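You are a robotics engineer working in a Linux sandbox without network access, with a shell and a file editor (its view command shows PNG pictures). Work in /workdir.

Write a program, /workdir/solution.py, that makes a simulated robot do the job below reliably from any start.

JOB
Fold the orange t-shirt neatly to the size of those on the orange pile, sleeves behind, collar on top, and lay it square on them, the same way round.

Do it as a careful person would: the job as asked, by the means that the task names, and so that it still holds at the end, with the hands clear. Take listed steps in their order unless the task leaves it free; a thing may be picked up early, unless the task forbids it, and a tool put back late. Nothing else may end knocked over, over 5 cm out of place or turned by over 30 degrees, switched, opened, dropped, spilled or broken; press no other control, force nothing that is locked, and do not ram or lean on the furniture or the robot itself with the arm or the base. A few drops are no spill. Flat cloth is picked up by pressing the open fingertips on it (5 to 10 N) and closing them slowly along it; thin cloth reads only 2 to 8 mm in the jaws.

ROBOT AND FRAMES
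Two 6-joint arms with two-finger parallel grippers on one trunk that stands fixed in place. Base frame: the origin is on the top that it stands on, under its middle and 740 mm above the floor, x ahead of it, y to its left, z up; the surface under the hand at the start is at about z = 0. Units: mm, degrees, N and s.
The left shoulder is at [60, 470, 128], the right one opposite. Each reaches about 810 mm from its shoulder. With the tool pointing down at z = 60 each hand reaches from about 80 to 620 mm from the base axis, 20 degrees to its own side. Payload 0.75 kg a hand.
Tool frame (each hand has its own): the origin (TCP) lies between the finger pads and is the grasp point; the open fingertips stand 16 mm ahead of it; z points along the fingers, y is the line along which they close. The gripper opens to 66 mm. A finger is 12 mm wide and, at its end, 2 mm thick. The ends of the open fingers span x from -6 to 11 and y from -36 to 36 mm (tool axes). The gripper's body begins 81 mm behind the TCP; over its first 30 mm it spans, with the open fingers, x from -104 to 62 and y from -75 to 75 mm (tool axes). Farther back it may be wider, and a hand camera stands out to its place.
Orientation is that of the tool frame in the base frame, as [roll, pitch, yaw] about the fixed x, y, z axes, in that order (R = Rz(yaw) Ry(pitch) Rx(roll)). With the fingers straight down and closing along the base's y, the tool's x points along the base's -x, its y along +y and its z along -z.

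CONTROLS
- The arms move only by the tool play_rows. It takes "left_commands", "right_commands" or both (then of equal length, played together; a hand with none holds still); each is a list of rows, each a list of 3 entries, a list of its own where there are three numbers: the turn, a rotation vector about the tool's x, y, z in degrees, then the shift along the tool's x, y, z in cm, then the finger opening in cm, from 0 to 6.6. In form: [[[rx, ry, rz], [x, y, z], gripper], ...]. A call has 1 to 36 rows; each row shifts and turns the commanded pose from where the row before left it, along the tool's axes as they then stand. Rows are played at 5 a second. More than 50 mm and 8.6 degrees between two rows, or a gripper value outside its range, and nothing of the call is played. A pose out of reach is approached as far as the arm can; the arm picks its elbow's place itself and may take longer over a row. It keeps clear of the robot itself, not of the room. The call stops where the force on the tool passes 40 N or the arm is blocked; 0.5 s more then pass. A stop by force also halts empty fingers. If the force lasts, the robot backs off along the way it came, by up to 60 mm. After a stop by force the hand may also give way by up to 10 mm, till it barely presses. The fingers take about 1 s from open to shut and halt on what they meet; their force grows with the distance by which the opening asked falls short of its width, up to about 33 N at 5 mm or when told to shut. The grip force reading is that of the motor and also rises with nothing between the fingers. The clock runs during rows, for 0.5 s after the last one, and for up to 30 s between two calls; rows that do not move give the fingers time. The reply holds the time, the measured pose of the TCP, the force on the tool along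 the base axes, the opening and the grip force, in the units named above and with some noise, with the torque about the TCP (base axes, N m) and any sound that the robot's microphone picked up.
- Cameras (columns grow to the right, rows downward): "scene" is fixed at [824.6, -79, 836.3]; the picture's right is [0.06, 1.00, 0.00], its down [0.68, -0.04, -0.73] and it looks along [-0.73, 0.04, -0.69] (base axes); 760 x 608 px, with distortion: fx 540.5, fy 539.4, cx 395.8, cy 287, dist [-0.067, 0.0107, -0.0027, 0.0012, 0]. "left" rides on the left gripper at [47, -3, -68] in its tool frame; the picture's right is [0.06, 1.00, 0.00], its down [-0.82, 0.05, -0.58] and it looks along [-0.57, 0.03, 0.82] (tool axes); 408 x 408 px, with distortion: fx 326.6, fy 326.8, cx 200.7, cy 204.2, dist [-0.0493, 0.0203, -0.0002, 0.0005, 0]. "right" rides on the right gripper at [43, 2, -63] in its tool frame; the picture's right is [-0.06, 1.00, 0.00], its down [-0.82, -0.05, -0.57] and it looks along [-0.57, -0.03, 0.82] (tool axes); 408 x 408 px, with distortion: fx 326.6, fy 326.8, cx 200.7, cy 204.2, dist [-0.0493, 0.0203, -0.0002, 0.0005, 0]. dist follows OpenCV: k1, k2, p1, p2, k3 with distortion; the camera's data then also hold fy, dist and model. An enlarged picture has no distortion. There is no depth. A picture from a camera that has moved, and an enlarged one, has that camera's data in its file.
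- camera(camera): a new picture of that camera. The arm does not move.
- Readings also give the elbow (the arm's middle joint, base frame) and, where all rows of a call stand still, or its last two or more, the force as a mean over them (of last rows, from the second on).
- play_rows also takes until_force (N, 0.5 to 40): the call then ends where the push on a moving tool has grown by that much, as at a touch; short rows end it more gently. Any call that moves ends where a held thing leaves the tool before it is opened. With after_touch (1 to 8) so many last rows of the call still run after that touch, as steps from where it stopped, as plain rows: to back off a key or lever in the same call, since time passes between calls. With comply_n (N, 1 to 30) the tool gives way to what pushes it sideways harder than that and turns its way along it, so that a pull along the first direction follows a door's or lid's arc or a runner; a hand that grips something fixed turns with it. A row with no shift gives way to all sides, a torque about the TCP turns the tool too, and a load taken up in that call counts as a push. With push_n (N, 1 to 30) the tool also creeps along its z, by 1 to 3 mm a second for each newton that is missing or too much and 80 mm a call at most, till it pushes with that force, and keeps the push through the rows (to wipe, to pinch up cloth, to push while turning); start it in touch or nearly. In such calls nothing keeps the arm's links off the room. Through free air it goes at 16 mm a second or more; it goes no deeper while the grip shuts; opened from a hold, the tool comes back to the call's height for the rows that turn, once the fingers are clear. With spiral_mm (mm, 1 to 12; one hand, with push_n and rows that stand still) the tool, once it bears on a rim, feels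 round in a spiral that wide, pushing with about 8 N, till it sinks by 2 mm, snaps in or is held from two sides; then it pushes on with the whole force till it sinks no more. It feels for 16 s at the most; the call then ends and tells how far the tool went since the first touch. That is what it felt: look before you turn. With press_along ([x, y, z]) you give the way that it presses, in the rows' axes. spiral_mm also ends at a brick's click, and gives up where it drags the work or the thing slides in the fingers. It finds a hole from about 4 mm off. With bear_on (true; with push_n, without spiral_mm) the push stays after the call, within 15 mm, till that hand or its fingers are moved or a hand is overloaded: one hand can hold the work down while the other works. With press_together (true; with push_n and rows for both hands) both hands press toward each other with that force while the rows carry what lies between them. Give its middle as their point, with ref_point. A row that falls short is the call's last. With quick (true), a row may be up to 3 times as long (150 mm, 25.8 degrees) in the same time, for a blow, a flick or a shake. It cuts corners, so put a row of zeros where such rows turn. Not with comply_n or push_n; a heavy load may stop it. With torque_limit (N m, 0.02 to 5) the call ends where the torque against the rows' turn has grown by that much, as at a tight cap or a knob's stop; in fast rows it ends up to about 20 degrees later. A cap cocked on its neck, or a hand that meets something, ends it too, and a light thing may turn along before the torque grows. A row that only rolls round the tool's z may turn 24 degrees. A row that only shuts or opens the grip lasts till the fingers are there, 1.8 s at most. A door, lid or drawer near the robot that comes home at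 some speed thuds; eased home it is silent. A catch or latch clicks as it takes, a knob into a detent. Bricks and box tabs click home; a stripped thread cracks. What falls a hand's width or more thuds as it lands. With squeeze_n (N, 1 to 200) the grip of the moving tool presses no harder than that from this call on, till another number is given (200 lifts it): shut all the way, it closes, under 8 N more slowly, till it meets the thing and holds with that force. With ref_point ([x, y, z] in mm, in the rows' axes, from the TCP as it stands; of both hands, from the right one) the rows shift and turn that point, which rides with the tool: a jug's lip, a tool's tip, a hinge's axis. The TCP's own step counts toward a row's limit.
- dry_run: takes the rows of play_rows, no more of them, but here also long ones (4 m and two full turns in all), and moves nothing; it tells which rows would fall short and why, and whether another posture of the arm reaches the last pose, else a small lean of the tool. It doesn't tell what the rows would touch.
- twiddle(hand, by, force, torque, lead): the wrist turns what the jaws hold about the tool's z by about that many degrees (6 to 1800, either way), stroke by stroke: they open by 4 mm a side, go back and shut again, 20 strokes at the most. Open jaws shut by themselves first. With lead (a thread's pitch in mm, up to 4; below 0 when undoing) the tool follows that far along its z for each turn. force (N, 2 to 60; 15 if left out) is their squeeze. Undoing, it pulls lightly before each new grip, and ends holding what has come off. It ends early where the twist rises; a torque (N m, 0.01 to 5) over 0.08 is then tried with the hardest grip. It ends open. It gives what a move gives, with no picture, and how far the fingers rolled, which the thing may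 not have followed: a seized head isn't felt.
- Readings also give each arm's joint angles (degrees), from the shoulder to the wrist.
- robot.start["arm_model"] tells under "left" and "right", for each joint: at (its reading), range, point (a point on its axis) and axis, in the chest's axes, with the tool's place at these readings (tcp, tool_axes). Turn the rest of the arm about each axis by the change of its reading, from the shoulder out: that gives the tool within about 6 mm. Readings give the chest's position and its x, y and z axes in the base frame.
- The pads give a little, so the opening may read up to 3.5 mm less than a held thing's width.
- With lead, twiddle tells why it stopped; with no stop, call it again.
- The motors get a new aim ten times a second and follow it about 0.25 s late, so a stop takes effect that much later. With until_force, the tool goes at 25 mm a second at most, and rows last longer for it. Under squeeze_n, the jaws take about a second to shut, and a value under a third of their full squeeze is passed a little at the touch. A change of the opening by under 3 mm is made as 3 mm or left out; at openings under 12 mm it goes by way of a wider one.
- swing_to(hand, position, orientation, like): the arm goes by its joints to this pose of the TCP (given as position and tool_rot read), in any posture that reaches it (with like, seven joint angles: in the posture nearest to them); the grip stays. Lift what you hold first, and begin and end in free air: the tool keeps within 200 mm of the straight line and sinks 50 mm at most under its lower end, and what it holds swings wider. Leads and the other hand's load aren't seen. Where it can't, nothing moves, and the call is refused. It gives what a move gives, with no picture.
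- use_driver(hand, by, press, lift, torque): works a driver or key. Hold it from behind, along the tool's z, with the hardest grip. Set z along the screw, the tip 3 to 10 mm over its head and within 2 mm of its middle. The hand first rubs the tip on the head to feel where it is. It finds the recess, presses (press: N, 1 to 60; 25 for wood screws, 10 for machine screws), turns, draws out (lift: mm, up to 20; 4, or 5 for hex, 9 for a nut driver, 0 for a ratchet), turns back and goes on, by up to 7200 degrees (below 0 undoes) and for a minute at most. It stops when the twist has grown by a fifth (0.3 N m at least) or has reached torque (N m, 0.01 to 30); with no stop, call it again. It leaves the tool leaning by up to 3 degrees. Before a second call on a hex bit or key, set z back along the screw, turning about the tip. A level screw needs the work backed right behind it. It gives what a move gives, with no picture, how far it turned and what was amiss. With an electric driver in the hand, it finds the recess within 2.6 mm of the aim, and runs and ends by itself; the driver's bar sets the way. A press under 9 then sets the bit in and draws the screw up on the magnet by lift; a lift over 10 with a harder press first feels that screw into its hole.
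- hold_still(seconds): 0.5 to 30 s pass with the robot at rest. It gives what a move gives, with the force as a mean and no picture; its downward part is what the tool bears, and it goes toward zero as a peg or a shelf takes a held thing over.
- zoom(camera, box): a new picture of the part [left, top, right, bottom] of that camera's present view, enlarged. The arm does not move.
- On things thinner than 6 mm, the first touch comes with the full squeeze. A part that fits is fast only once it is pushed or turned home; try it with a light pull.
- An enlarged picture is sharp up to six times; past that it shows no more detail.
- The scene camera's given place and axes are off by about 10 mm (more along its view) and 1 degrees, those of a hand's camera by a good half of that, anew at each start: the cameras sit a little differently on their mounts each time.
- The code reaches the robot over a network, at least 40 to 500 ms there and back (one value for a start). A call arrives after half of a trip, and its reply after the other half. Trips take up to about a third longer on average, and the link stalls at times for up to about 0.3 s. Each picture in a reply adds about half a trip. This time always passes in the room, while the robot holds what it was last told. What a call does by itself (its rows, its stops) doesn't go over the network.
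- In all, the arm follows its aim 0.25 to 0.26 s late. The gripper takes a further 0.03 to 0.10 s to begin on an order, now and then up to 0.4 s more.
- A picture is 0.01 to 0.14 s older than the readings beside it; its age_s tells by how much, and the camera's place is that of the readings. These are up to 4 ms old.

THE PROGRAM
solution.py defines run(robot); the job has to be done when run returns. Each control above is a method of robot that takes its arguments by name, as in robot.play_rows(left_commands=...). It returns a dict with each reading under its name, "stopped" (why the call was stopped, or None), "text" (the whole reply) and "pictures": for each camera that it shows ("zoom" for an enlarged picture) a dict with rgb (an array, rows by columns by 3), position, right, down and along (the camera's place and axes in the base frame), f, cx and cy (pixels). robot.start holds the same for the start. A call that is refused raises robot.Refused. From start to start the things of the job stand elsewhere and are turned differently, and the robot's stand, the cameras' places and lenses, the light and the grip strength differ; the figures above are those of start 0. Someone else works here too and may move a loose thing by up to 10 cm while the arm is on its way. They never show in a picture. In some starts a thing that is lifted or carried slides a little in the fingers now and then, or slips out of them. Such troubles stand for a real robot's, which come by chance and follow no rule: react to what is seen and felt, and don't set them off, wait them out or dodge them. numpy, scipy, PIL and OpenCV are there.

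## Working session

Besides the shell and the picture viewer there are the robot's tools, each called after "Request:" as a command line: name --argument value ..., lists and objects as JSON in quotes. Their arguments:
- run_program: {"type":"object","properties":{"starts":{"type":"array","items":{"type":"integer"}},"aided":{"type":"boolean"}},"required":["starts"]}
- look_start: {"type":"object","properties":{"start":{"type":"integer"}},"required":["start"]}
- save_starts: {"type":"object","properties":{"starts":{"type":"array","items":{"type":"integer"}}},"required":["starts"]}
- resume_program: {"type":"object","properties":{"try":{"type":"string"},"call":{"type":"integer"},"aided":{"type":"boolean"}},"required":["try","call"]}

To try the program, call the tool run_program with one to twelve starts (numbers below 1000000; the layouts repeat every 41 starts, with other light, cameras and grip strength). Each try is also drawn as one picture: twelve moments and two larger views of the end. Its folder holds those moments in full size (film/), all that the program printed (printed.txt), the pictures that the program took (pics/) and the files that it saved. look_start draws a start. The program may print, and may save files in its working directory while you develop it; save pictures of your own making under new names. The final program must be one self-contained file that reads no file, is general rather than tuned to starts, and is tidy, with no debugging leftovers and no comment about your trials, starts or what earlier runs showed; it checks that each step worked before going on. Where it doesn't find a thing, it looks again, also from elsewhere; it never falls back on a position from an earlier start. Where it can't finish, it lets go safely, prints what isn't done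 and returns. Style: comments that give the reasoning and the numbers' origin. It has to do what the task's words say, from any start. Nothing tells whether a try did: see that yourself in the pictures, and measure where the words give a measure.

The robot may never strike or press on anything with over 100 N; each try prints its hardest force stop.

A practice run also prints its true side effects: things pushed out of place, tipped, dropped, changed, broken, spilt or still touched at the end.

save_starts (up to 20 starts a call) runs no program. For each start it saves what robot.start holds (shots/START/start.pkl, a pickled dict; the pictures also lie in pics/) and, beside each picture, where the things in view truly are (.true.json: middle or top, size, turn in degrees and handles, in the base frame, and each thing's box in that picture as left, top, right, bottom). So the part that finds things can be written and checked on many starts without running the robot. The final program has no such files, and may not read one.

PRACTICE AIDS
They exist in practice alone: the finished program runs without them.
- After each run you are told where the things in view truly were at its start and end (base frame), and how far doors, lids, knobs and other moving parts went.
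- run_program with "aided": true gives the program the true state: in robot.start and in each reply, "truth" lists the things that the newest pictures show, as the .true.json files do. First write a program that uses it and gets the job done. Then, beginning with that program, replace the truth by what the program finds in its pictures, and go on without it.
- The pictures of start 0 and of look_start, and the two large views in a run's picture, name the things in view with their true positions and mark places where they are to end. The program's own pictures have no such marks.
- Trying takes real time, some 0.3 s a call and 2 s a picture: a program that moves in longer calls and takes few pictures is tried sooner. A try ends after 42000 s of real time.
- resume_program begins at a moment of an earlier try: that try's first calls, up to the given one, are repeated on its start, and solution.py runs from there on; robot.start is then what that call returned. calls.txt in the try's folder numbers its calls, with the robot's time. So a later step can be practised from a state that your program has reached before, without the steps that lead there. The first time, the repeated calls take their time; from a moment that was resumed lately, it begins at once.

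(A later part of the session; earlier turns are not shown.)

```bash
cd /workdir/dev; cat v.py c.py; cat r.py t7.py t10.py t16.py layouts.py; cat brief.py big.py
```

```text
# ---------------------------------------------------------------------------
# Pictures and the map of the table
# ---------------------------------------------------------------------------

CELL = 2.0                     # mm a map cell
MAP_X, MAP_Y = (-200.0, 780.0), (-720.0, 720.0)
CLOTH_Z = 3.0                  # height of cloth that lies flat
# What the left of the open fingers may hide in a hand's picture, in focal lengths from its middle.
FINGER_SHADOW = np.array([[-0.7, -0.19], [-0.35, -0.32], [-0.26, -0.2], [-0.26, 0.0], [-0.44, 0.7], [-0.7, 0.7]])


def plane_grid(x_range, y_range, cell):
    return np.stack(np.meshgrid(np.arange(*x_range, cell), np.arange(*y_range, cell), indexing='ij'), -1)


GRID = plane_grid(MAP_X, MAP_Y, CELL).astype(np.float32)


def lifted(points, z):
    points = np.asarray(points)
    return np.concatenate([points, np.full(points.shape[:-1] + (1,), z, points.dtype)], -1)


def map_value(image, points):
    """A map's values at points of the table, interpolated."""
    cells = (np.asarray(points, float) - (MAP_X[0], MAP_Y[0])) / CELL
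    return ndimage.map_coordinates(image, np.moveaxis(cells, -1, 0), order=1, mode='nearest', output=float)


def disc(mm):
    size = 2 * int(round(mm / CELL)) + 1
    return cv2.getStructuringElement(cv2.MORPH_ELLIPSE, (size, size))


def grown(mask, mm):
    change = cv2.dilate if mm > 0 else cv2.erode
    return change(mask.astype(np.uint8), disc(abs(mm))) > 0


def signed_distance(mask):
    """Distance in mm to the mask's outline, below 0 inside."""
    inside, outside = (cv2.distanceTransform(m.astype(np.uint8), cv2.DIST_L2, 5) for m in (mask, ~mask))
    return CELL * np.where(mask, 0.5 - inside, outside - 0.5)


def polygon_mask(corners):
    cells = (np.asarray(corners) - (MAP_X[0], MAP_Y[0])) / CELL
    mask = np.zeros(GRID.shape[:2], np.uint8)
    return cv2.fillPoly(mask, [np.round(16 * cells[:, ::-1]).astype(np.int32)], 1, shift=4) > 0


def outline(mask):
    """The points of a mask's outline, in order."""
    contours, _ = cv2.findContours(mask.astype(np.uint8), cv2.RETR_EXTERNAL, cv2.CHAIN_APPROX_NONE)
    cells = max(contours, key=len)[:, 0]
    return GRID[cells[:, 1], cells[:, 0]].astype(float)


def area(mask):
    return float(mask.sum()) * CELL**2


def is_orange(rgb):
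    """By the ratios of the colours, so that neither light nor shade matters. Overexposed, it turns yellow."""
    red, green, blue = np.moveaxis(cv2.GaussianBlur(rgb, (0, 0), 0.8).astype(np.float32), -1, 0)
    return (red - blue > 0.25 * (red + blue) + 5) & (green > 0.4 * red) & (green < np.where(red > 235, 256, 0.88 * red))


def behind_fingers(x, y):
    """Whether the open fingers may hide the direction (x, y, 1) of a hand's camera."""
    edge = np.interp(y, FINGER_SHADOW[1:5, 1], FINGER_SHADOW[1:5, 0])
    top = np.interp(-np.abs(x), FINGER_SHADOW[:2, 0], FINGER_SHADOW[:2, 1])
    return (-np.abs(x) < edge) & (y > top)


class View:
    """A picture with its camera's place, which calibration may correct."""

    def __init__(self, picture, camera, readings):
        self.rgb, self.camera, self.readings = picture['rgb'], camera, readings
        self.focal = np.array([picture['f'], picture.get('fy', picture['f'])])
        self.middle = np.array([picture['cx'], picture['cy']])
        self.bend = np.array(picture.get('dist', np.zeros(5)), float)
        self.given_position = np.array(picture['position'], float)
        self.given_axes = np.array([picture['right'], picture['down'], picture['along']], float).T
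        self.position, self.axes = self.given_position, self.given_axes
        self.joints = dict(readings)

    def corrected(self, errors):
        """The camera's place for its errors: six joint offsets, a turn and a shift on the mount."""
        slip = Rotation.from_rotvec(errors[6:9], degrees=True).as_matrix()
        if self.camera not in HANDS:
            return self.given_position + self.given_axes @ errors[9:], self.given_axes @ slip
        _, _, tcp, axes = forward(self.camera, self.readings[self.camera] + np.array([np.zeros(6), errors[:6]]))
        change = axes[1] @ axes[0].T
        position = tcp[1] + change @ (self.given_position + self.given_axes @ errors[9:] - tcp[0])
        return position, change @ self.given_axes @ slip

    def correct(self, errors):
        self.position, self.axes = self.corrected(errors[self.camera])
        self.joints = {hand: self.readings[hand] + errors[hand][:6] for hand in HANDS}
        return self

    def pixels(self, points):
        """Where points of the room show; far off the picture for those that cannot show."""
        local = (points - self.position.astype(points.dtype)) @ self.axes.astype(points.dtype)
        depth = np.maximum(local[..., 2], 1)
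        x, y = local[..., 0] / depth, local[..., 1] / depth
        k1, k2, p1, p2 = map(float, self.bend[:4])
        r2 = np.minimum(x * x + y * y, 4)
        scale = 1 + k1 * r2 + k2 * r2 * r2
        bent = np.stack([x * scale + 2 * p1 * x * y + p2 * (r2 + 2 * x * x),
                         y * scale + p1 * (r2 + 2 * y * y) + 2 * p2 * x * y], -1)
        return np.where((r2 < 1.5)[..., None], bent * self.focal + self.middle, -1e4).astype(np.float32)

    def sample(self, image, points):
        at = self.pixels(points)
        return cv2.remap(image, at[..., 0], at[..., 1], cv2.INTER_LINEAR)

    def unhidden(self):
        """1 for the pixels that the robot does not cover, else 0."""
        rows, columns = self.rgb.shape[:2]
        clear = np.zeros((rows, columns), np.uint8)
        clear[2:-2, 2:-2] = 1
        if self.camera in HANDS:
            x, y = np.moveaxis((plane_grid((0, columns), (0, rows), 1) - self.middle) / self.focal, -1, 0)
            clear[behind_fingers(x, y).T] = 0
        parts = [([0, 0, z], POLE_RADIUS - 6) for z in range(90, 560, 12)]
        parts += [([0, 0, z], POLE_FOOT_RADIUS - 8) for z in (30, 60)] + [([0, 0, 620], POLE_HEAD[1])]
        for hand in HANDS:
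            elbow = forward(hand, self.joints[hand])[0]
            parts += [(point, ARM_BALL) for point in between(SHOULDER[hand], elbow)]
            parts += [(SHOULDER[hand] - [0, 0, down], 70) for down in (0, 70)]
            if hand != self.camera:
                parts += zip(balls(hand, self.joints[hand]), BALL_RADII + 8)
                parts.append((fingertip(hand, self.joints[hand]), 42))
        for centre, radius in parts:
            centre = np.array(centre, float)
            depth = (centre - self.position) @ self.axes[:, 2]
            at = self.pixels(centre)
            if depth > radius and at[0] > -1e3:
                cv2.circle(clear, (int(at[0]), int(at[1])), int(self.focal[0] * radius / depth), 0, -1)
        return clear


class TableMap:
    """The views laid onto a level plane and averaged; steep and near views count most."""

    def __init__(self, views=(), z=CLOTH_Z, pile=None):
        self.z, self.pile, self.views = z, pile, []
        self.weight = np.zeros(GRID.shape[:2], np.float32)
        self.sums = np.zeros(GRID.shape[:2] + (4,), np.float32)
        for view in views:
            self.add(view)

    def add(self, view):
        points = lifted(GRID, self.z)
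        clear = view.unhidden()
        if self.pile is not None:
            box = view.pixels(self.pile.box(margin=3))
            if box.min() > -1e3:
                cv2.fillConvexPoly(clear, cv2.convexHull(box.astype(np.int32)), 0)
        reach = distance(points, view.position).astype(np.float32)
        weight = (view.sample(clear.astype(np.float32), points) > 0.99) * (
            (view.position[2] - self.z) / reach)**8 * (400 / reach)**2
        layers = np.dstack([view.rgb, is_orange(view.rgb)]).astype(np.float32)
        self.weight += weight
        self.sums += weight[..., None] * view.sample(layers, points)
        self.views.append(view)

    @property
    def known(self):
        return self.weight > 0.01

    @property
    def well_seen(self):
        """Seen from less than about 40 degrees off the vertical."""
        return self.weight > 0.06

    @property
    def colour(self):
        return self.sums[..., :3] / np.maximum(self.weight, 1e-9)[..., None]

    @property
    def orange(self):
        return self.known & (self.sums[..., 3] > 0.5 * self.weight)

    def far_edge(self):
        """The x at which the light table top ends, at the dark floor or at a dark back rail;
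        where neither shows, it goes on as far as the arms reach."""
        grey = np.where(self.known & ~grown(self.orange, 25), self.colour.mean(-1), np.nan)
        grey = grey[:, np.abs(GRID[0, :, 1]) < 340]
        step = int(16 / CELL)
        ratios = grey[step:] / grey[:-step]
        seen = np.isfinite(ratios).sum(1)
        drops = ((ratios < 0.82).sum(1) > 0.5 * seen) & (seen > 30) & (GRID[step:, 0, 0] > 160)
        return float(GRID[step:, 0, 0][drops][0]) if drops.any() else 700.0


# ---------------------------------------------------------------------------
# Calibration: the joint readings are off by some degrees, the cameras sit loosely on their mounts
# ---------------------------------------------------------------------------

CAMERAS = HANDS + ('scene',)
# How large the errors are likely to be: joint offsets and turn on the mount in degrees,
# shift on the mount in mm (most along the view).
ERROR_SIZES = {'left': np.array([1.5, 0.5, 0.5, 3, 1.5, 2.5, 0.4, 0.4, 0.4, 3, 3, 8]),
               'scene': np.array([0, 0, 0, 0, 0, 0, 0.7, 0.7, 0.7, 6, 6, 14])}
ERROR_SIZES['right'] = ERROR_SIZES['left']
FEATURE_Z, FEATURE_CELL = 35.0, 0.8  # about the height of the heap and the pile


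def cloth_features(view, centre):
    """Spots of the cloth's mottle and creases round centre: rough place, ray (camera axes), look."""
    points = lifted(plane_grid((-170, 170), (-170, 170), FEATURE_CELL) + centre, FEATURE_Z)
    # Seen as from above, the same spot looks alike from any side.
    image = view.sample(view.rgb, points)
    cloth = cv2.morphologyEx(is_orange(image).astype(np.uint8), cv2.MORPH_CLOSE, np.ones((41, 41)))
    cloth &= cv2.erode(view.sample(view.unhidden(), points), np.ones((21, 21)))
    if cloth.sum() < 5000:
        return None
    grey = cv2.cvtColor(image, cv2.COLOR_RGB2GRAY)
    sift = cv2.SIFT_create(contrastThreshold=0.008)
    spots = list({spot.pt: spot for spot in sift.detect(grey, cloth) if spot.size > 3.5}.values())
    if len(spots) < 8:
        return None
    for spot in spots:
        spot.angle = 0
    spots, looks = sift.compute(grey, spots)
    places = lifted(points[0, 0, :2] + FEATURE_CELL * np.array([spot.pt[::-1] for spot in spots]), FEATURE_Z)
    return places, unit(places - view.position) @ view.axes, np.sqrt(looks / looks.sum(1, keepdims=True))


def matched_rays(views, centres):
    """Pairs of rays to the same spot: the two views' numbers and the two rays."""
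    pairs = []
    for centre in centres:
        features = [(i, found) for i, view in enumerate(views) if (found := cloth_features(view, centre))]
        for n, (i, (places_i, rays_i, looks_i)) in enumerate(features):
            for j, (places_j, rays_j, looks_j) in features[:n]:
                unlike = 2 - 2 * looks_i @ looks_j.T
                unlike[distance(places_i[:, None], places_j) > 80] = 9
                best, ranked = unlike.argmin(1), np.sort(unlike, 1)
                sure = np.nonzero((ranked[:, 0] < np.minimum(0.55 * ranked[:, 1], 0.25))
                                  & (unlike.argmin(0)[best] == np.arange(len(best))))[0]
                if len(sure) >= 6:
                    pairs += [(i, j, rays_i[k], rays_j[best[k]]) for k in sure[::1 + len(sure) // 50]]
    return [np.array(column) for column in zip(*pairs)]


def ray_gaps(poses, first, second, rays_first, rays_second):
    """By how many mm each pair of rays misses, and where it comes closest."""
    positions, axes = (np.array(part) for part in zip(*poses))
    a = np.einsum('nij,nj->ni', axes[first], rays_first)
    b = np.einsum('nij,nj->ni', axes[second], rays_second)
    across, base = np.cross(a, b), positions[second] - positions[first]
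    sine = np.linalg.norm(across, axis=1) + 1e-6
    along = (np.cross(base, b) * across).sum(1) / sine**2
    return (base * across).sum(1) / sine, positions[first] + along[:, None] * a


def fit_errors(views, pairs):
    """The cameras' errors that make the rays meet, and the gaps that remain."""
    def unpack(sizes):
        return {camera: ERROR_SIZES[camera] * part for camera, part in zip(CAMERAS, sizes.reshape(3, 12))}

    def gaps(sizes):
        errors = unpack(sizes)
        return ray_gaps([view.corrected(errors[view.camera]) for view in views], *pairs)[0]

    def misfit(sizes, tolerance):
        # False matches must not pull, so large gaps count less and less.
        gap = gaps(sizes) / tolerance
        return np.r_[0.5 * tolerance * np.sign(gap) * np.sqrt(np.log1p(gap**2)), sizes]

    sizes = np.zeros(36)
    for tolerance in (10, 3, 1):
        sizes = least_squares(misfit, sizes, args=(tolerance,), max_nfev=12).x
    return unpack(sizes), np.abs(gaps(sizes))


def restore(robot, path, start, z=None):
    """Debug only: a Job from a stored look."""
    D = pickle.load(open(path, 'rb')); S = pickle.load(open('/workdir/shots/%d/start.pkl' % (start % 41), 'rb'))
    class Fake: pass
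    fake = Fake(); fake.start = S
    job = Job(fake)
    job.arms.robot = job.eyes.robot = robot
    job.arms.reply = robot.start
    job.arms.commanded = D['commanded']
    job.arms.opening = {h: 66.0 for h in HANDS}
    job.eyes.errors = D['errors']; job.arms.offset = {h: D['errors'][h][:6] for h in HANDS}
    stack = lambda d: Stack(**{k: d[k] for k in ('centre', 'up', 'width', 'length', 'top')})
    job.far_edge = D["edge"]; job.set_pile(stack(D['pile'])); job.tag = 'restored'
    if D.get('home'): job.home = stack(D['home'])
    if 'free' in D: FREE_Y[:] = D['free']
    def mk(d):
        v = View.__new__(View); v.__dict__.update(d); return v
    job.table = TableMap([mk(d) for d in D['views']], z or D.get('z', CLOTH_Z), pile=job.pile)
    job.mask = pieces(job.table.orange & ~polygon_mask(job.pile.corners(14)))[0]
    return job
exec(open('/workdir/dev/fake.py').read())
f0='/workdir/runs/031_start2/look08.pkl'
D=pickle.load(open(f0,'rb'))
job=restore(R(D['commanded']),f0,2); job.pile.top=42.
fs=iter(['031_start2/look09','031_start2/look10','031_start2/look11'])
def look(expected,z=CLOTH_Z):
    D=pickle.load(open('/workdir/runs/%s.pkl'%next(fs),'rb'))
    def mk(d):
        v = View.__new__(View); v.__dict__.update(d); return v
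    job.table=TableMap([mk(d) for d in D['views']],z,pile=job.pile); job.mask=pieces(job.table.orange&~polygon_mask(job.pile.corners(14)))[0]
job.look=look; job.see_stack=lambda e,s=None:(e,polygon_mask(e.corners()))
lie=tracked(flat_lie(job.mask),job.mask,(1,-1)); print(lie.unfolded(np.zeros(2)),lie.angle,flaws(lie,job.mask))
job.fold(lie); print(job.put_on_pile(job.folded_shirt(1.),1.)); print(job.return_pile())
# offline spreading decisions: t10.py RUN_startS:n,n ...
exec(open('/workdir/dev/looks.py').read().split("if __name__")[0])
from multiprocessing import Pool
class Stop(Exception): pass
def one(a):
    d,ns=a.split(':'); s=int(d.split('start')[1])%41
    class F: start=pickle.load(open(f'/workdir/shots/{s}/start.pkl','rb'))
    job=Job(F); ims=[]
    for n in ns.split(','):
        f=f'/workdir/runs/{d}/look{int(n):02d}.pkl'
        if not os.path.exists(f): continue
        D,p,T=load_look(f); FREE_Y[:]=[-620,620]; job.far_edge=D['edge']; job.set_pile(p)
        job.table,job.mask=T,pieces(T.orange&~polygon_mask(p.corners(14)))[0]; job.tag=''
        if os.environ.get('PARK'): job.set_pile(p.at(np.array([420.,400*np.sign(p.centre[1]),180])))
        job.make_room=lambda:0
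        def co(c,z=0): raise Stop(c)
        job.carry_out=co; t=time.time()
        im=show(T.colour); lie=job.folds.lie(job.mask)
        try: job.spread(); txt='FLAT'
        except GiveUp as e: txt='GIVEUP'
        except Stop as e:
            c=e.args[0]; txt=f'{job.tag} {c.strain*30:.0f}'
            for h,w in c.ways.items():
                cv2.polylines(im,[px(w[:,:2]).astype(np.int32)],False,(255,0,0) if h=='left' else (0,0,255),1); cv2.circle(im,ipx(w[0,:2]),5,(0,0,0),2)
        txt=f'{s}:{n} m{lie.match:.2f} '+txt+' %.0fs'%(time.time()-t)
        im=cv2.resize(im[30:420,130:590],None,fx=.58,fy=.58,interpolation=cv2.INTER_AREA); cv2.putText(im,txt,(3,12),0,.45,(255,0,255),1); ims.append(im)
    return ims
save('/tmp/a.png',tile(sum(Pool(2).map(one,sys.argv[1:],1),[]),6))
# offline pile logistics on all layouts, with push errors
import os,json
os.environ['MODS']='k.py v.py c.py y.py p.py s.py a.py g.py f.py u.py w.py m.py'
exec(open('/workdir/dev/d.py').read())
exec(open('/workdir/dev/layouts.py').read())
from multiprocessing import Pool
FX=.39 if len(sys.argv)>7 or len(sys.argv)==1 else .75
def one(s):
    global push
    push_reach.cache_clear(); FREE_Y[:]=[-620,620]; rng=np.random.default_rng(s)
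    class F: start=pickle.load(open(f'/workdir/shots/{s}/start.pkl','rb'))
    job=Job.__new__(Job); job.arms=Arms(F); job.home=None; job.far_edge=EDGES[s]
    x,y,a=PILES[s]; job.set_pile(Stack(np.array([x,y],float),toward(a+90.),184,226,42.)); job.home=job.pile
    T=json.load(open(f'/workdir/shots/{s}/pics/000_scene.true.json'))['things']
    heap=[t for t in T if 'neck' in t][0]; job.mask=grown(hull_of(np.array(heap['corners'])[:,:2]),12); heapmask=job.mask
    im=np.full(GRID.shape[:2]+(3,),255,np.uint8); im[TO_ROBOT<0]=0; im[job.room.to_edge<0]=200; im[job.mask]=(255,200,150); im=show(im)
    trail=[]; col=[(0,160,0)]
    def fake_push(arms,c):
        (h,w),=c.ways.items(); cv2.polylines(im,[np.int32(px(w[:,:2]))],False,col[0],3); trail.append(h[0])
    push=fake_push
    def measure(e):
        d=distance(e.centre,job.pile.centre)
        job.set_pile(e.at(e.pose+rng.normal(size=3)*np.array([1,1,.3])*(3+d*.05)*(d>0)))
        cv2.polylines(im,[np.int32(px(job.pile.corners()))],True,col[0],1)
    job.measure_pile=measure; t=time.time()
    cv2.polylines(im,[np.int32(px(job.pile.corners()))],True,(0,0,0),3)
    job.make_room(); trail.append('|')
    job.mask=hull_of(np.array([[200,-330],[200,200],[350,200],[350,-330]])*[1,np.sign(y)]); job.make_room(); trail.append('|')
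    st=folded_at(fold_place(job.room),job.pile); st.top=36; st.length=233; job.mask=polygon_mask(st.corners())
    cv2.polylines(im,[np.int32(px(st.corners()))],True,(255,120,0),2); col[0]=(0,0,255)
    planned=lambda pile: plan_transfer(st,job.mask,pile)
    ok=job.slide_pile(planned, partial(job.haul_to, st), 14); trail.append('|' if ok else 'X')
    stop=job.pile.pose.round()
    job.mask=None; job.pile=job.pile.at(job.pile.pose); job.pile.top=78; col[0]=(255,0,0)
    try: job.return_pile()
    except GiveUp: trail.append('X')
    txt='%d %s'%(s,''.join(trail)); import resource; print(txt,stop,resource.getrusage(0).ru_maxrss//1024,'MB','%.0fs'%(time.time()-t),flush=True)
    im=cv2.resize(im[40:460,20:700],None,fx=FX,fy=FX,interpolation=cv2.INTER_AREA); cv2.putText(im,txt,(3,12),0,.45,(200,0,200),1)
    return im
save('/tmp/a.png',tile(Pool(2).map(one,[int(a) for a in sys.argv[1:]] or list(PILES),1),6 if FX<.5 else 3))
PILES={0:(106,-209,-59),1:(314,391,84),2:(310,346,61),3:(304,364,63),4:(396,338,90),5:(225,249,93),6:(161,-274,-107),7:(172,-184,-78),8:(309,410,102),9:(421,399,97),11:(316,475,63),12:(191,-237,-120),13:(408,428,95),14:(243,215,87),16:(375,286,85),17:(305,309,116),18:(330,406,88),19:(148,-205,-62),20:(329,546,77),21:(373,440,87),22:(264,105,78),23:(247,206,63),25:(146,-199,-92),27:(215,-248,-78),29:(415,465,92),30:(246,280,118),32:(322,357,68),33:(180,-186,-78),34:(179,-252,-110),35:(207,-169,-59),36:(422,390,94),37:(332,338,87),38:(177,-272,-119),39:(222,-189,-73)}
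EDGES={0:634,1:597,2:585,3:602,4:582,5:560,6:640,7:622,8:492,9:578,11:590,12:640,13:574,14:466,16:590,17:590,18:594,19:674,20:562,21:590,22:430,23:450,25:690,27:650,29:590,30:438,32:610,33:675,34:660,35:632,36:604,37:590,38:626,39:616}
def room_of(s):
    x,y,a=PILES[s]; FREE_Y[:]=[-620,620]
    return Room(Stack(np.array([x,y],float),toward(a+90.),186.,226.,42.),EDGES[s])
PILES.update({10:(347,398,114),15:(364,445,90),24:(33,215,119),26:(230,-66,-63),28:(291,338,118),31:(319,436,119)})
EDGES.update({10:540,15:584,24:292,26:632,28:596,31:542,14:478,16:540,20:542,23:538,29:594,5:540,22:440})
PILES=dict(sorted(PILES.items()))
import sys,glob,re
run=sys.argv[1]
for d in ([f'/workdir/runs/{run}_start{s}' for s in sys.argv[2:]] or sorted(glob.glob(f'/workdir/runs/{run}_*'))):
    out=[]
    for l in open(d+'/log.txt'):
        w=l.split()
        if l.startswith('LOOK'): out.append('['+w[1]+']')
        elif l.startswith('CARRY'): out.append(w[1]+'('+''.join(h[0] for h in ('left','right') if h in l)+')')
        elif l.startswith('PUSH'): out.append('push'+(w[1][2] if w[1]!='None' else '-NONE'))
        elif l.startswith('  area'): out.append(f'a{w[1]} m{w[3][1:]} f{w[5]}')
        elif l.startswith('  flat?'): out.append('flaws'+w[2])
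        elif l.startswith(('BLOCKED','MISF','GIVE','  folded','  LAID','  HOME','  NOTE')): out.append('<'+' '.join(l.split())[:50]+'>')
    print(d.split('_')[-1]+':',' '.join(out)); print()
exec(open('/workdir/dev/looks.py').read().split("if __name__")[0])
def fine(f,centre=None,half=270,cell=0.7):
    D=pickle.load(open(f,'rb')); vs=[mkview(d) for d in D['views']]; z=D.get('z',CLOTH_Z)
    if D.get('tag')=='pile':
        centre=D['centre']; z=min(z,70.)
        for t in D['truth'] or []:
            if 'folded' in t['name']: centre=np.array(t['centre'][:2])
    if D.get('tag') in ('cross','pat'): z=26.
    if centre is None:
        _,p,T=load_look(f); o=outline(pieces(T.orange&~polygon_mask(p.corners(14)))[0]); centre=(o.min(0)+o.max(0))/2
    P=lifted(plane_grid((-half,half),(-half,half),cell)+centre,z); acc=0; W=1e-9
    for v in vs:
        r=distance(P,v.position); w=((v.sample(v.unhidden().astype(np.float32),P)>0.99)*((v.position[2]-z)/r)**8*(400/r)**2)**3
        acc=acc+w[...,None]*v.sample(v.rgb,P); W=W+w
    im=show(acc/W[...,None])
    q=lambda p:tuple(int(a) for a in (im.shape[0]-1-(np.array(p[:2])-centre+half)/cell)[::-1])
    for t in D['truth'] or []:
        if 'own_corners' in t:
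            for k,c in enumerate(t['own_corners']): cv2.circle(im,q(c),3,(255,0,0) if k<2 else (0,0,255),-1)
            cv2.circle(im,q(t['neck']),3,(0,160,0),-1)
        if 'folded' in t['name']:
            cv2.polylines(im,[np.int32([q(c) for c in Stack(np.array(t['centre'][:2]),toward(t['yaw']+90.),189,229,0).corners()])],True,(0,255,255) if t['centre'][2]>20 else (0,120,120),1)
    if D.get('tag')!='pile':
        for g in D.get('marks',[]): cv2.drawMarker(im,q(g),(0,0,0),cv2.MARKER_CROSS,8)
    for k in range(-7,8): cv2.line(im,q(centre+(20*k,half)),q(centre+(20*k,half-6-6*(k%5==0))),(0,0,0)); cv2.line(im,q(centre+(half,20*k))+np.array([0,16]),q(centre+(half-6-6*(k%5==0),20*k))+np.array([0,16]),(0,0,0))
    cv2.putText(im,f.split('runs/')[1][:-4].replace('_start',' ').replace('/look',':')+' '+str(D.get('tag')),(3,14),0,.5,(255,0,0),1)
    return im
if __name__=='__main__':
    # big.py cell half cols RUN_startS:look ...
    cell,half,cols=float(sys.argv[1]),float(sys.argv[2]),int(sys.argv[3]); ims=[]
    for a in sys.argv[4:]:
        d,ns=a.split(':')
        for n in ns.split(','): ims.append(fine(f'/workdir/runs/{d}/look{int(n):02d}.pkl',None,half,cell))
    save('/tmp/a.png',tile(ims,cols))
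```

```bash
cd /workdir/dev; python brief.py 038; grep -h "shoulders" ../runs/038_*/log.txt | cut -c1-110; cat t10.py >/dev/null; cat looks.py; cat fake.py d.py
```

```text
start14: [1] [2] push-NONE a30 m.56 f1 hang(r) [3] push-NONE a37 m.55 f-1 hang(r) [4] push-NONE a57 m.70 f1 ends(lr) [5] push-NONE a87 m.94 f-1 ends(lr) [6] push-NONE a90 m.94 f-1 hang(r) [7] push-NONE a39 m.58 f-1 hang(r) [8] push-NONE a58 m.73 f-1 ends(lr) [9] push-NONE a80 m.89 f1 cuffs(lr) [10] push-NONE a96 m.90 f-1 across(lr) [11] push-NONE a91 m.87 f-1 hem(lr) <BLOCKED stopped in row 9 (left hand): the force on> [12] push-NONE a117 m.88 f-1 ends(lr) [13] push-NONE a86 m.97 f-1 ends(lr) [14] push-NONE a62 m.72 f-1 hang(r) [15] push-NONE a51 m.67 f1 ends(lr) [16] push-NONE a56 m.65 f1 hang(r) [17] push-NONE a62 m.77 f1 ends(lr) [18] push-NONE a91 m.92 f1 cuffs(lr) [19] push-NONE a102 m.93 f-1 across(lr) [20] push-NONE a95 m.89 f-1 hem(lr) [21] push-NONE flaws71 a115 m.87 f-1 hem(lr) [22] push-NONE flaws51 a125 m.88 f-1 hem(lr) [23] push-NONE flaws57 hang(r) [24] push-NONE a60 m.79 f-1 hang(r) [25] push-NONE a56 m.72 f1 hang(r) [26] push-NONE a49 m.68 f1 hang(r) [27] push-NONE a60 m.78 f1 hang(r) [28] push-NONE a49 m.65 f1 hang(r) [29] push-NONE a53 m.70 f-1 hang(r) [30] push-NONE a49 m.65 f-1 ends(lr) [31] push-NONE a78 m.89 f-1 cuffs(lr) [32] push-NONE a109 m.95 f-1 across(lr) [33] push-NONE a90 m.87 f-1 hem(lr) [34] push-NONE flaws54 a121 m.90 f-1 hem(lr) [35] push-NONE flaws47 a123 m.91 f-1 hem(lr) [36] push-NONE flaws48 hang(r) [37] push-NONE a56 m.72 f1 hang(r) <BLOCKED no cloth in the fingers> [38] push-NONE a57 m.74 f1 <GIVE UP too many tries> <HOME 0.00 [239.5 219.2 177.2] [239.5 219.2 177.2]>

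start23: [1] [2] pushl [3] pushl [4] a29 m.53 f1 hang(r) [5] a49 m.66 f-1 hang(r) [6] a47 m.66 f1 hang(r) [7] a57 m.75 f1 hang(r) [8] a45 m.64 f-1 ends(lr) [9] a97 m.94 f1 cuffs(lr) [10] a112 m.96 f-1 hem(lr) [11] flaws5 side+1(lr) [12] side-1(lr) [13] cross(lr) [14] <folded 190 x 214 sticks 4 square 0.92 flaw 0.76 [2> [15] pushl [16] pushl [17] transfer(lr) [18] <LAID flaw 0.30 185 x 219 sticks 6 [5.2 0.3] -0.4> pushr [19] pushl [20] pushr [21] pushr [22] <HOME 0.30 [251. 202.9 152.7] [254.9 202.4 150. ]>

start26: [1] [2] pushr [3] pushl [4] pushr [5] pushr [6] a30 m.46 f1 hang(l) [7] a37 m.52 f1 hang(l) [8] a54 m.73 f1 ends(lr) [9] a59 m.73 f1 ends(lr) [10] a55 m.68 f1 ends(lr) [11] a55 m.66 f1 ends(lr) [12] hang(r) [13] a56 m.70 f1 ends(lr) [14] a79 m.90 f1 cuffs(lr) [15] a114 m.92 f-1 across(lr) [16] a95 m.88 f-1 hem(lr) [17] flaws4 side+1(lr) [18] side-1(lr) [19] cross(lr) [20] <folded 218 x 224 sticks 4 square 0.90 flaw 1.53 [ > <MISFOLDED> a46 m.65 f1 hang(l) [21] a39 m.55 f-1 hang(l) [22] a47 m.63 f1 hang(l) [23] a52 m.69 f1 ends(lr) [24] a93 m.94 f-1 cuffs(lr) [25] a112 m.97 f-1 across(lr) [26] a96 m.87 f-1 hem(lr) [27] flaws1 side+1(lr) [28] side-1(lr) [29] cross(lr) [30] <folded 188 x 217 sticks 3 square 0.93 flaw 0.63 [ > [31] pushr [32] pushr [33] transfer(lr) [34] <LAID flaw 0.28 188 x 219 sticks 3 [4.4 2.8] 1.3> pushr [35] pushr [36] pushl [37] pushl [38] pushl [39] pushr [40] <HOME 0.20 [221.7 -70.6 27. ] [220.3 -66.8 27.8]>

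start28: [1] a29 m.56 f1 hang(r) [2] a44 m.62 f1 hang(r) [3] a60 m.73 f-1 ends(lr) [4] a110 m.96 f-1 cuffs(lr) [5] a113 m.96 f-1 hem(lr) [6] flaws-0 side+1(lr) [7] side-1(lr) [8] cross(lr) [9] <folded 184 x 228 sticks 2 square 0.91 flaw 0.17 [ > [10] [11] pushl [12] pushl [13] pushl [14] transfer(lr) [15] <LAID flaw 0.17 186 x 223 sticks 3 [-0.5 0.3] 1.3> pushr [16] pushl [17] pushr [18] pushl [19] pushl [20] <HOME 0.33 [ 298.1 340.2 -153.2] [ 295.9 346.4 -151>

start29: [1] a30 m.46 f1 hang(r) [2] a42 m.59 f1 hang(r) [3] a51 m.65 f-1 ends(lr) [4] a95 m.91 f1 cuffs(lr) [5] a117 m.93 f-1 hem(lr) [6] flaws16 side-1(lr) [7] side+1(lr) [8] cross(lr) [9] <folded 189 x 223 sticks 4 square 0.91 flaw 0.37 [ > [10] [11] pushl [12] pushl [13] transfer(lr) [14] <LAID flaw 0.41 190 x 231 sticks 4 [ 2.6 -3.8] 2.3> pushr [15] pushl [16] pushl [17] <HOME 0.27 [ 416.2 470.8 -178.1] [ 419.1 475.4 -177>

start31: [1] a30 m.46 f1 hang(r) [2] a44 m.63 f-1 hang(r) [3] a39 m.56 f1 hang(r) [4] a43 m.60 f-1 hang(r) [5] a48 m.66 f-1 ends(lr) [6] a73 m.84 f1 ends(lr) [7] a58 m.73 f-1 ends(lr) [8] a47 m.62 f1 ends(lr) [9] hang(l) [10] a57 m.66 f1 hang(r) [11] a43 m.59 f1 ends(lr) [12] a45 m.61 f1 ends(lr) [13] a46 m.62 f1 ends(lr) [14] a46 m.60 f1 ends(lr) [15] hang(r) [16] a59 m.73 f1 ends(lr) [17] a81 m.92 f1 across(lr) [18] a88 m.84 f1 hem(lr) [19] flaws29 a123 m.90 f1 across(lr) [20] a92 m.85 f-1 hem(lr) [21] flaws30 a114 m.85 f-1 hem(lr) [22] flaws16 side-1(lr) [23] side+1(lr) [24] cross(lr) [25] <folded 183 x 218 sticks 9 square 0.83 flaw 0.72 [ > [26] [27] pushl [28] pushl [29] transfer(lr) [30] <LAID flaw 0.67 197 x 217 sticks 8 [-1.9 -5.9] -3.5> pushr [31] pushl [32] pushl [33] pushl [34] <HOME 0.79 [ 323.6 442.2 -149.9] [ 336.7 450.8 -147>

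start32: [1] [2] pushl [3] a29 m.55 f1 hang(r) [4] a50 m.68 f1 hang(r) [5] a45 m.62 f-1 ends(lr) [6] a68 m.78 f1 ends(lr) [7] a68 m.78 f1 ends(lr) [8] a70 m.81 f-1 ends(lr) [9] hang(r) [10] a48 m.62 f-1 hang(r) [11] a46 m.65 f-1 hang(r) [12] a50 m.65 f1 ends(lr) [13] a69 m.82 f-1 ends(lr) [14] a72 m.83 f-1 ends(lr) [15] a70 m.82 f1 ends(lr) [16] hang(r) [17] a45 m.61 f1 ends(lr) [18] a69 m.81 f-1 ends(lr) [19] a68 m.79 f-1 ends(lr) [20] a70 m.82 f1 ends(lr) [21] hang(r) [22] a51 m.67 f1 ends(lr) [23] a61 m.74 f-1 ends(lr) [24] a70 m.82 f-1 ends(lr) [25] a70 m.82 f-1 ends(lr) [26] hang(r) [27] a51 m.67 f1 hang(r) [28] a46 m.62 f1 ends(lr) [29] a60 m.70 f1 ends(lr) [30] a65 m.76 f-1 ends(lr) [31] a65 m.76 f-1 ends(lr) [32] hang(l) [33] a39 m.56 f1 ends(lr) [34] a106 m.95 f-1 cuffs(lr) [35] a108 m.97 f-1 across(lr) [36] a93 m.86 f-1 hem(lr) [37] flaws3 side+1(lr) [38] side-1(lr) [39] <GIVE UP too many tries> pushl [40] <HOME 0.49 [322.1 357.3 158.6] [317.9 348.5 163. ]>

start33: [1] [2] pushr [3] pushr [4] pushr [5] pushr [6] pushr [7] a29 m.46 f1 hang(l) [8] a41 m.58 f-1 hang(l) [9] a50 m.66 f1 ends(lr) [10] a106 m.96 f-1 cuffs(lr) [11] a108 m.96 f-1 across(lr) [12] a96 m.89 f-1 hem(lr) [13] flaws3 side-1(lr) [14] side+1(lr) [15] cross(lr) [16] <folded 214 x 237 sticks 16 square 0.85 flaw 1.58 [> <MISFOLDED> a44 m.65 f1 hang(l) [17] a42 m.63 f-1 hang(l) [18] a47 m.64 f-1 ends(lr) [19] a88 m.90 f-1 cuffs(lr) [20] a110 m.95 f-1 across(lr) [21] a95 m.88 f-1 hem(lr) [22] flaws1 side-1(lr) [23] side+1(lr) [24] cross(lr) <BLOCKED no cloth in the fingers> [25] <MISFOLDED> a41 m.63 f1 hang(l) [26] a52 m.70 f1 hang(l) [27] a59 m.72 f1 ends(lr) [28] a74 m.85 f-1 cuffs(lr) [29] a109 m.95 f-1 across(lr) [30] a94 m.88 f-1 hem(lr) [31] flaws1 side+1(lr) [32] side-1(lr) [33] cross(lr) <BLOCKED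 no cloth in the fingers> [34] cross(lr) [35] <folded 192 x 219 sticks 7 square 0.91 flaw 0.51 [ > [36] pushr [37] pushr [38] transfer(lr) [39] <LAID flaw 0.58 198 x 216 sticks 10 [-0.4 2.7] -0.3> pushl [40] pushr [41] pushr [42] pushl [43] pushl [44] pushr [45] <HOME 1.12 [ 171.8 -189.6 11.2] [ 167.2 -211.5 16. >

start34: [1] [2] pushr [3] pushr [4] pushr [5] pushr [6] a29 m.47 f1 hang(l) [7] a41 m.58 f-1 hang(l) [8] a53 m.69 f1 ends(lr) [9] a55 m.67 f1 ends(lr) [10] a88 m.89 f1 cuffs(lr) [11] a105 m.95 f-1 across(lr) [12] a94 m.87 f-1 hem(lr) [13] flaws5 side+1(lr) [14] side-1(lr) [15] cross(lr) [16] <folded 184 x 209 sticks 7 square 0.88 flaw 0.85 [ > [17] pushr [18] pushr [19] transfer(lr) [20] <LAID flaw 0.51 183 x 223 sticks 5 [3.5 6.4] 4.0> pushl [21] pushr [22] pushl [23] pushr [24] pushl [25] <HOME 0.52 [ 184.2 -251.4 -18.4] [ 173.9 -251.5 -17>

start36: [1] a30 m.54 f1 hang(r) [2] a43 m.60 f-1 hang(r) [3] a47 m.61 f-1 ends(lr) [4] a77 m.89 f-1 cuffs(lr) <BLOCKED stopped in row 12 (left hand): the held th> [5] a48 m.64 f1 hang(r) [6] a53 m.65 f-1 ends(lr) [7] a98 m.95 f-1 cuffs(lr) [8] a113 m.95 f-1 across(lr) [9] a97 m.88 f-1 hem(lr) [10] flaws5 side+1(lr) [11] side-1(lr) [12] cross(lr) [13] <folded 203 x 211 sticks 9 square 0.88 flaw 1.00 [ > <MISFOLDED> a40 m.66 f1 hang(l) [14] a36 m.61 f-1 hang(r) [15] a65 m.73 f-1 ends(lr) [16] a107 m.96 f-1 hem(lr) [17] flaws0 side-1(lr) [18] side+1(lr) [19] cross(lr) [20] <folded 185 x 215 sticks 9 square 0.90 flaw 0.66 [ > [21] [22] pushl [23] pushl [24] transfer(lr) [25] <LAID flaw 0.39 178 x 211 sticks 7 [ 3.2 -4.7] 0.0> pushr [26] pushl [27] pushr [28] pushl [29] <HOME 0.43 [ 427.4 388.6 -176.1] [ 432.9 395.2 -175>

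start38: [1] [2] pushr [3] a29 m.55 f1 hang(l) [4] a42 m.58 f1 hang(l) [5] a50 m.65 f1 ends(lr) [6] a83 m.94 f-1 cuffs(lr) <BLOCKED stopped in row 10 (left hand): the held th> [7] a32 m.47 f1 hang(l) [8] a51 m.69 f1 ends(lr) [9] a60 m.71 f1 ends(lr) [10] a51 m.64 f1 ends(lr) [11] a65 m.76 f-1 ends(lr) [12] hang(l) [13] a49 m.64 f1 ends(lr) [14] a79 m.93 f1 cuffs(lr) [15] a65 m.75 f-1 ends(lr) [16] a66 m.75 f-1 ends(lr) [17] a80 m.87 f-1 cuffs(lr) [18] a106 m.96 f-1 across(lr) [19] a84 m.84 f-1 hem(lr) [20] flaws7 side-1(lr) [21] side+1(lr) [22] side+1(l) [23] cross(lr) [24] <folded 182 x 220 sticks 6 square 0.91 flaw 0.48 [ > [25] pushr [26] pushr [27] pushr [28] pushr [29] pushr [30] transfer(lr) [31] <LAID flaw 0.32 183 x 221 sticks 6 [ 4.3 -1.3] -0.2> pushr [32] pushl [33] pushl [34] pushr [35] pushr [36] pushr [37] pushl [38] <HOME 0.52 [ 172.4 -266.2 -27.7] [ 167.1 -275.2 -30>

start39: [1] [2] pushr [3] pushr [4] a30 m.58 f1 hang(l) [5] a42 m.59 f1 hang(l) [6] a52 m.66 f-1 ends(lr) [7] a101 m.96 f-1 cuffs(lr) [8] a110 m.94 f-1 across(lr) [9] a93 m.87 f-1 hem(lr) <BLOCKED no way to the cloth> [10] a94 m.87 f1 across(lr) [11] a94 m.84 f1 hem(lr) [12] flaws4 a138 m.97 f1 across(lr) [13] hang(l) [14] a62 m.73 f1 ends(lr) [15] a104 m.95 f-1 cuffs(lr) [16] a116 m.94 f-1 across(lr) [17] a94 m.86 f-1 hem(lr) [18] flaws-0 side-1(lr) [19] side+1(lr) [20] cross(lr) [21] <folded 193 x 217 sticks 14 square 0.88 flaw 0.99 [> [22] pushr [23] pushr [24] pushr [25] transfer(lr) [26] <LAID flaw 0.56 191 x 225 sticks 11 [ 2.8 -3. ] -0.> pushr [27] pushl [28] pushl [29] pushr [30] pushr [31] pushr [32] <HOME 0.82 [ 224.1 -192. 16.6] [ 211.3 -182. 13.8]>

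  shoulders [np.float64(220.0), np.float64(226.0)] [97.6  8.1] 1.1504271915573623 [array([95., 96., 95., 91., 
  shoulders [np.float64(218.0), np.float64(234.0)] [105.2 -12. ] 0.386546878480873 [array([ 86.,  88.,  89.,  
  shoulders [np.float64(223.0), np.float64(228.0)] [111.4   3.6] -0.4504100084550566 [array([77., 94., 96., 95
  shoulders [np.float64(229.0), np.float64(221.0)] [119.8 -12.6] 2.648169362759533 [array([89., 90., 90., 90.,
  shoulders [np.float64(233.0), np.float64(213.0)] [118.4 -12.9] 2.9060939036689373 [array([79., 91., 96., 95.
  shoulders [np.float64(237.0), np.float64(203.0)] [ 66.3 -25. ] -1.0301578588062092 [array([64., 78., 89., 90
  shoulders [np.float64(231.0), np.float64(224.0)] [121.6 -13.4] 3.4572243219771734 [array([85., 89., 91., 89.
  shoulders [np.float64(231.0), np.float64(221.0)] [114.5 -11.4] 5.885253197563253 [array([72., 76., 95., 95.,
  shoulders [np.float64(235.0), np.float64(218.0)] [119.  -12.3] -0.6097534777649105 [array([71., 84., 91., 91
  shoulders [np.float64(0.0), np.float64(0.0)] [120.2 -48.3] 6.127480098471315 [array([132., 107.,  71.,   0.,
  shoulders [np.float64(220.0), np.float64(234.0)] [123.9   0.8] 3.7060968125601947 [array([75., 96., 96., 94.
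  shoulders [np.float64(214.0), np.float64(229.0)] [123.9   1.7] 4.005165473007109 [array([73., 95., 96., 94.,
  shoulders [np.float64(233.0), np.float64(221.0)] [111.5  -1.7] 4.348397806081753 [array([69., 77., 92., 94.,
  shoulders [np.float64(228.0), np.float64(224.0)] [107.8 -16.9] 8.756936508975777 [array([75., 80., 88., 92.,
  shoulders [np.float64(226.0), np.float64(224.0)] [119.3  -4.6] 0.9357439883105488 [array([74., 83., 90., 91.
  shoulders [np.float64(230.0), np.float64(223.0)] [113.8   3.9] -0.204044519371807 [array([ 87.,  91.,  93., 
  shoulders [np.float64(224.0), np.float64(231.0)] [110.8  -8.9] 3.056398025723258 [array([ 63.,  81.,  94.,  
exec(open('/workdir/dev/d.py').read())
import glob
def load_look(f,z=CLOTH_Z):
    D=pickle.load(open(f,'rb')); p=Stack(**{k:D['pile'][k] for k in ('centre','up','width','length','top')})
    return D,p,TableMap([mkview(d) for d in D['views']],z,pile=p)
def crop_look(f,half=150,scale=1.0):
    D,p,T=load_look(f); im=show(T.colour)
    m=pieces(T.orange&~polygon_mask(p.corners(14)))[0]
    for t in D['truth'] or []:
        if 'own_corners' in t:
            for k,c in enumerate(t['own_corners']): cv2.circle(im,ipx(c[:2]),3,(255,0,0) if k<2 else (0,0,255),-1)
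            cv2.circle(im,ipx(t['neck'][:2]),3,(0,160,0),-1)
    for g in D.get('marks',[]): cv2.drawMarker(im,ipx(g),(0,0,0),cv2.MARKER_CROSS,8)
    o=outline(m); c=ipx((o.min(0)+o.max(0))/2)
    im=np.pad(im,((300,300),(300,300),(0,0)))[c[1]+300-half:c[1]+300+half,c[0]+300-half:c[0]+300+half].copy()
    im=cv2.resize(im,None,fx=scale,fy=scale,interpolation=cv2.INTER_AREA if scale<1 else cv2.INTER_CUBIC)
    cv2.putText(im,f.split('_start')[1].replace('/look',':')[:-4]+' %.0f'%(area(m)/1000),(3,14),0,.5,(255,0,0),1)
    return im
if __name__=='__main__':
    run=sys.argv[1]; first=int(sys.argv[2]); n=int(sys.argv[3]); scale=float(sys.argv[4]); ims=[]
    ds=[f'/workdir/runs/{run}_start{s}' for s in sys.argv[5:]] or sorted(glob.glob(f'/workdir/runs/{run}_*'))
    for d in ds:
        fs=sorted(glob.glob(d+'/look*.pkl'))[first-1:first-1+n]
        ims+=[crop_look(f,160,scale) for f in fs]
        if n<8 and len(ds)>6: ims+=[np.zeros((10,10,3),np.uint8)]*(n-len(fs))
        else: ims+=[np.zeros((10,10,3),np.uint8)]*(-len(fs)%min(n,7))
    cols=n*max(1,int(1600/(320*scale*n))) if n<8 else 7
    save('/tmp/a.png',tile(ims,cols))
# offline robot: follows commands exactly, returns stored pictures
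import sys,os
os.chdir('/tmp'); exec(open('/workdir/solution.py').read())
S=pickle.load(open('/workdir/shots/11/start.pkl','rb'))
class R:
    start=dict(S); Refused=KeyError
    def __init__(s,cmd):
        s.pose={h:[np.array(cmd[h][0]),np.array(cmd[h][1])] for h in HANDS}; s.t=0; s.start=s.reply()
    def reply(s):
        r=dict(stopped=None,clock=s.t)
        for h in HANDS:
            r[h+'_position']=s.pose[h][0]; r[h+'_tool_rot']=Rotation.from_matrix(s.pose[h][1]).as_euler('xyz',degrees=True); r[h+'_width']=5; r[h+'_force']=[0,0,0]; r[h+'_finger_force']=0
        return r
    def play_rows(s,left_commands=None,right_commands=None,**k):
        for h,rows in (('left',left_commands),('right',right_commands)):
            for t,d,g in rows or []:
                assert np.linalg.norm(t)<=8.6 and np.linalg.norm(d)<=5, (t,d)
                s.pose[h][0]=s.pose[h][0]+s.pose[h][1]@np.array(d)*10; s.pose[h][1]=s.pose[h][1]@Rotation.from_rotvec(t,degrees=True).as_matrix()
        s.t+=0.2*len(left_commands or right_commands)+0.5
        return s.reply()
    def camera(s,camera): return dict(pictures=S['pictures'])
# offline helpers
import sys,os
os.chdir('/tmp')
exec(''.join(open('/workdir/dev/'+f).read() for f in os.environ.get('MODS','k.py v.py c.py y.py p.py s.py a.py g.py f.py u.py w.py m.py').split()))
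sys.path.insert(0,'/workdir/dev')
from vis0 import tile,save
def mkview(d):
    v=View.__new__(View); v.__dict__.update(d); return v
def show(im):
    "map image -> picture with +x up, +y left"
    im=np.asarray(im)
    if im.dtype==bool: im=im*255
    im=np.clip(im,0,255).astype(np.uint8)
    if im.ndim==2: im=np.dstack([im]*3)
    return np.ascontiguousarray(im[::-1,::-1])
def px(p):
    p=np.asarray(p,float); return np.stack([GRID.shape[1]-1-(p[...,1]-MAP_Y[0])/CELL,GRID.shape[0]-1-(p[...,0]-MAP_X[0])/CELL],-1)
def ipx(p): return tuple(int(round(v)) for v in px(p))
```

```bash
cd /workdir/dev; OMP_NUM_THREADS=1 python big.py 2.0 300 5 038_start32:6,7,13,18,24,30 038_start26:9,10 038_start31:7,12,13 038_start38:9,11,15 038_start34:9
```

```text
(no output)
```

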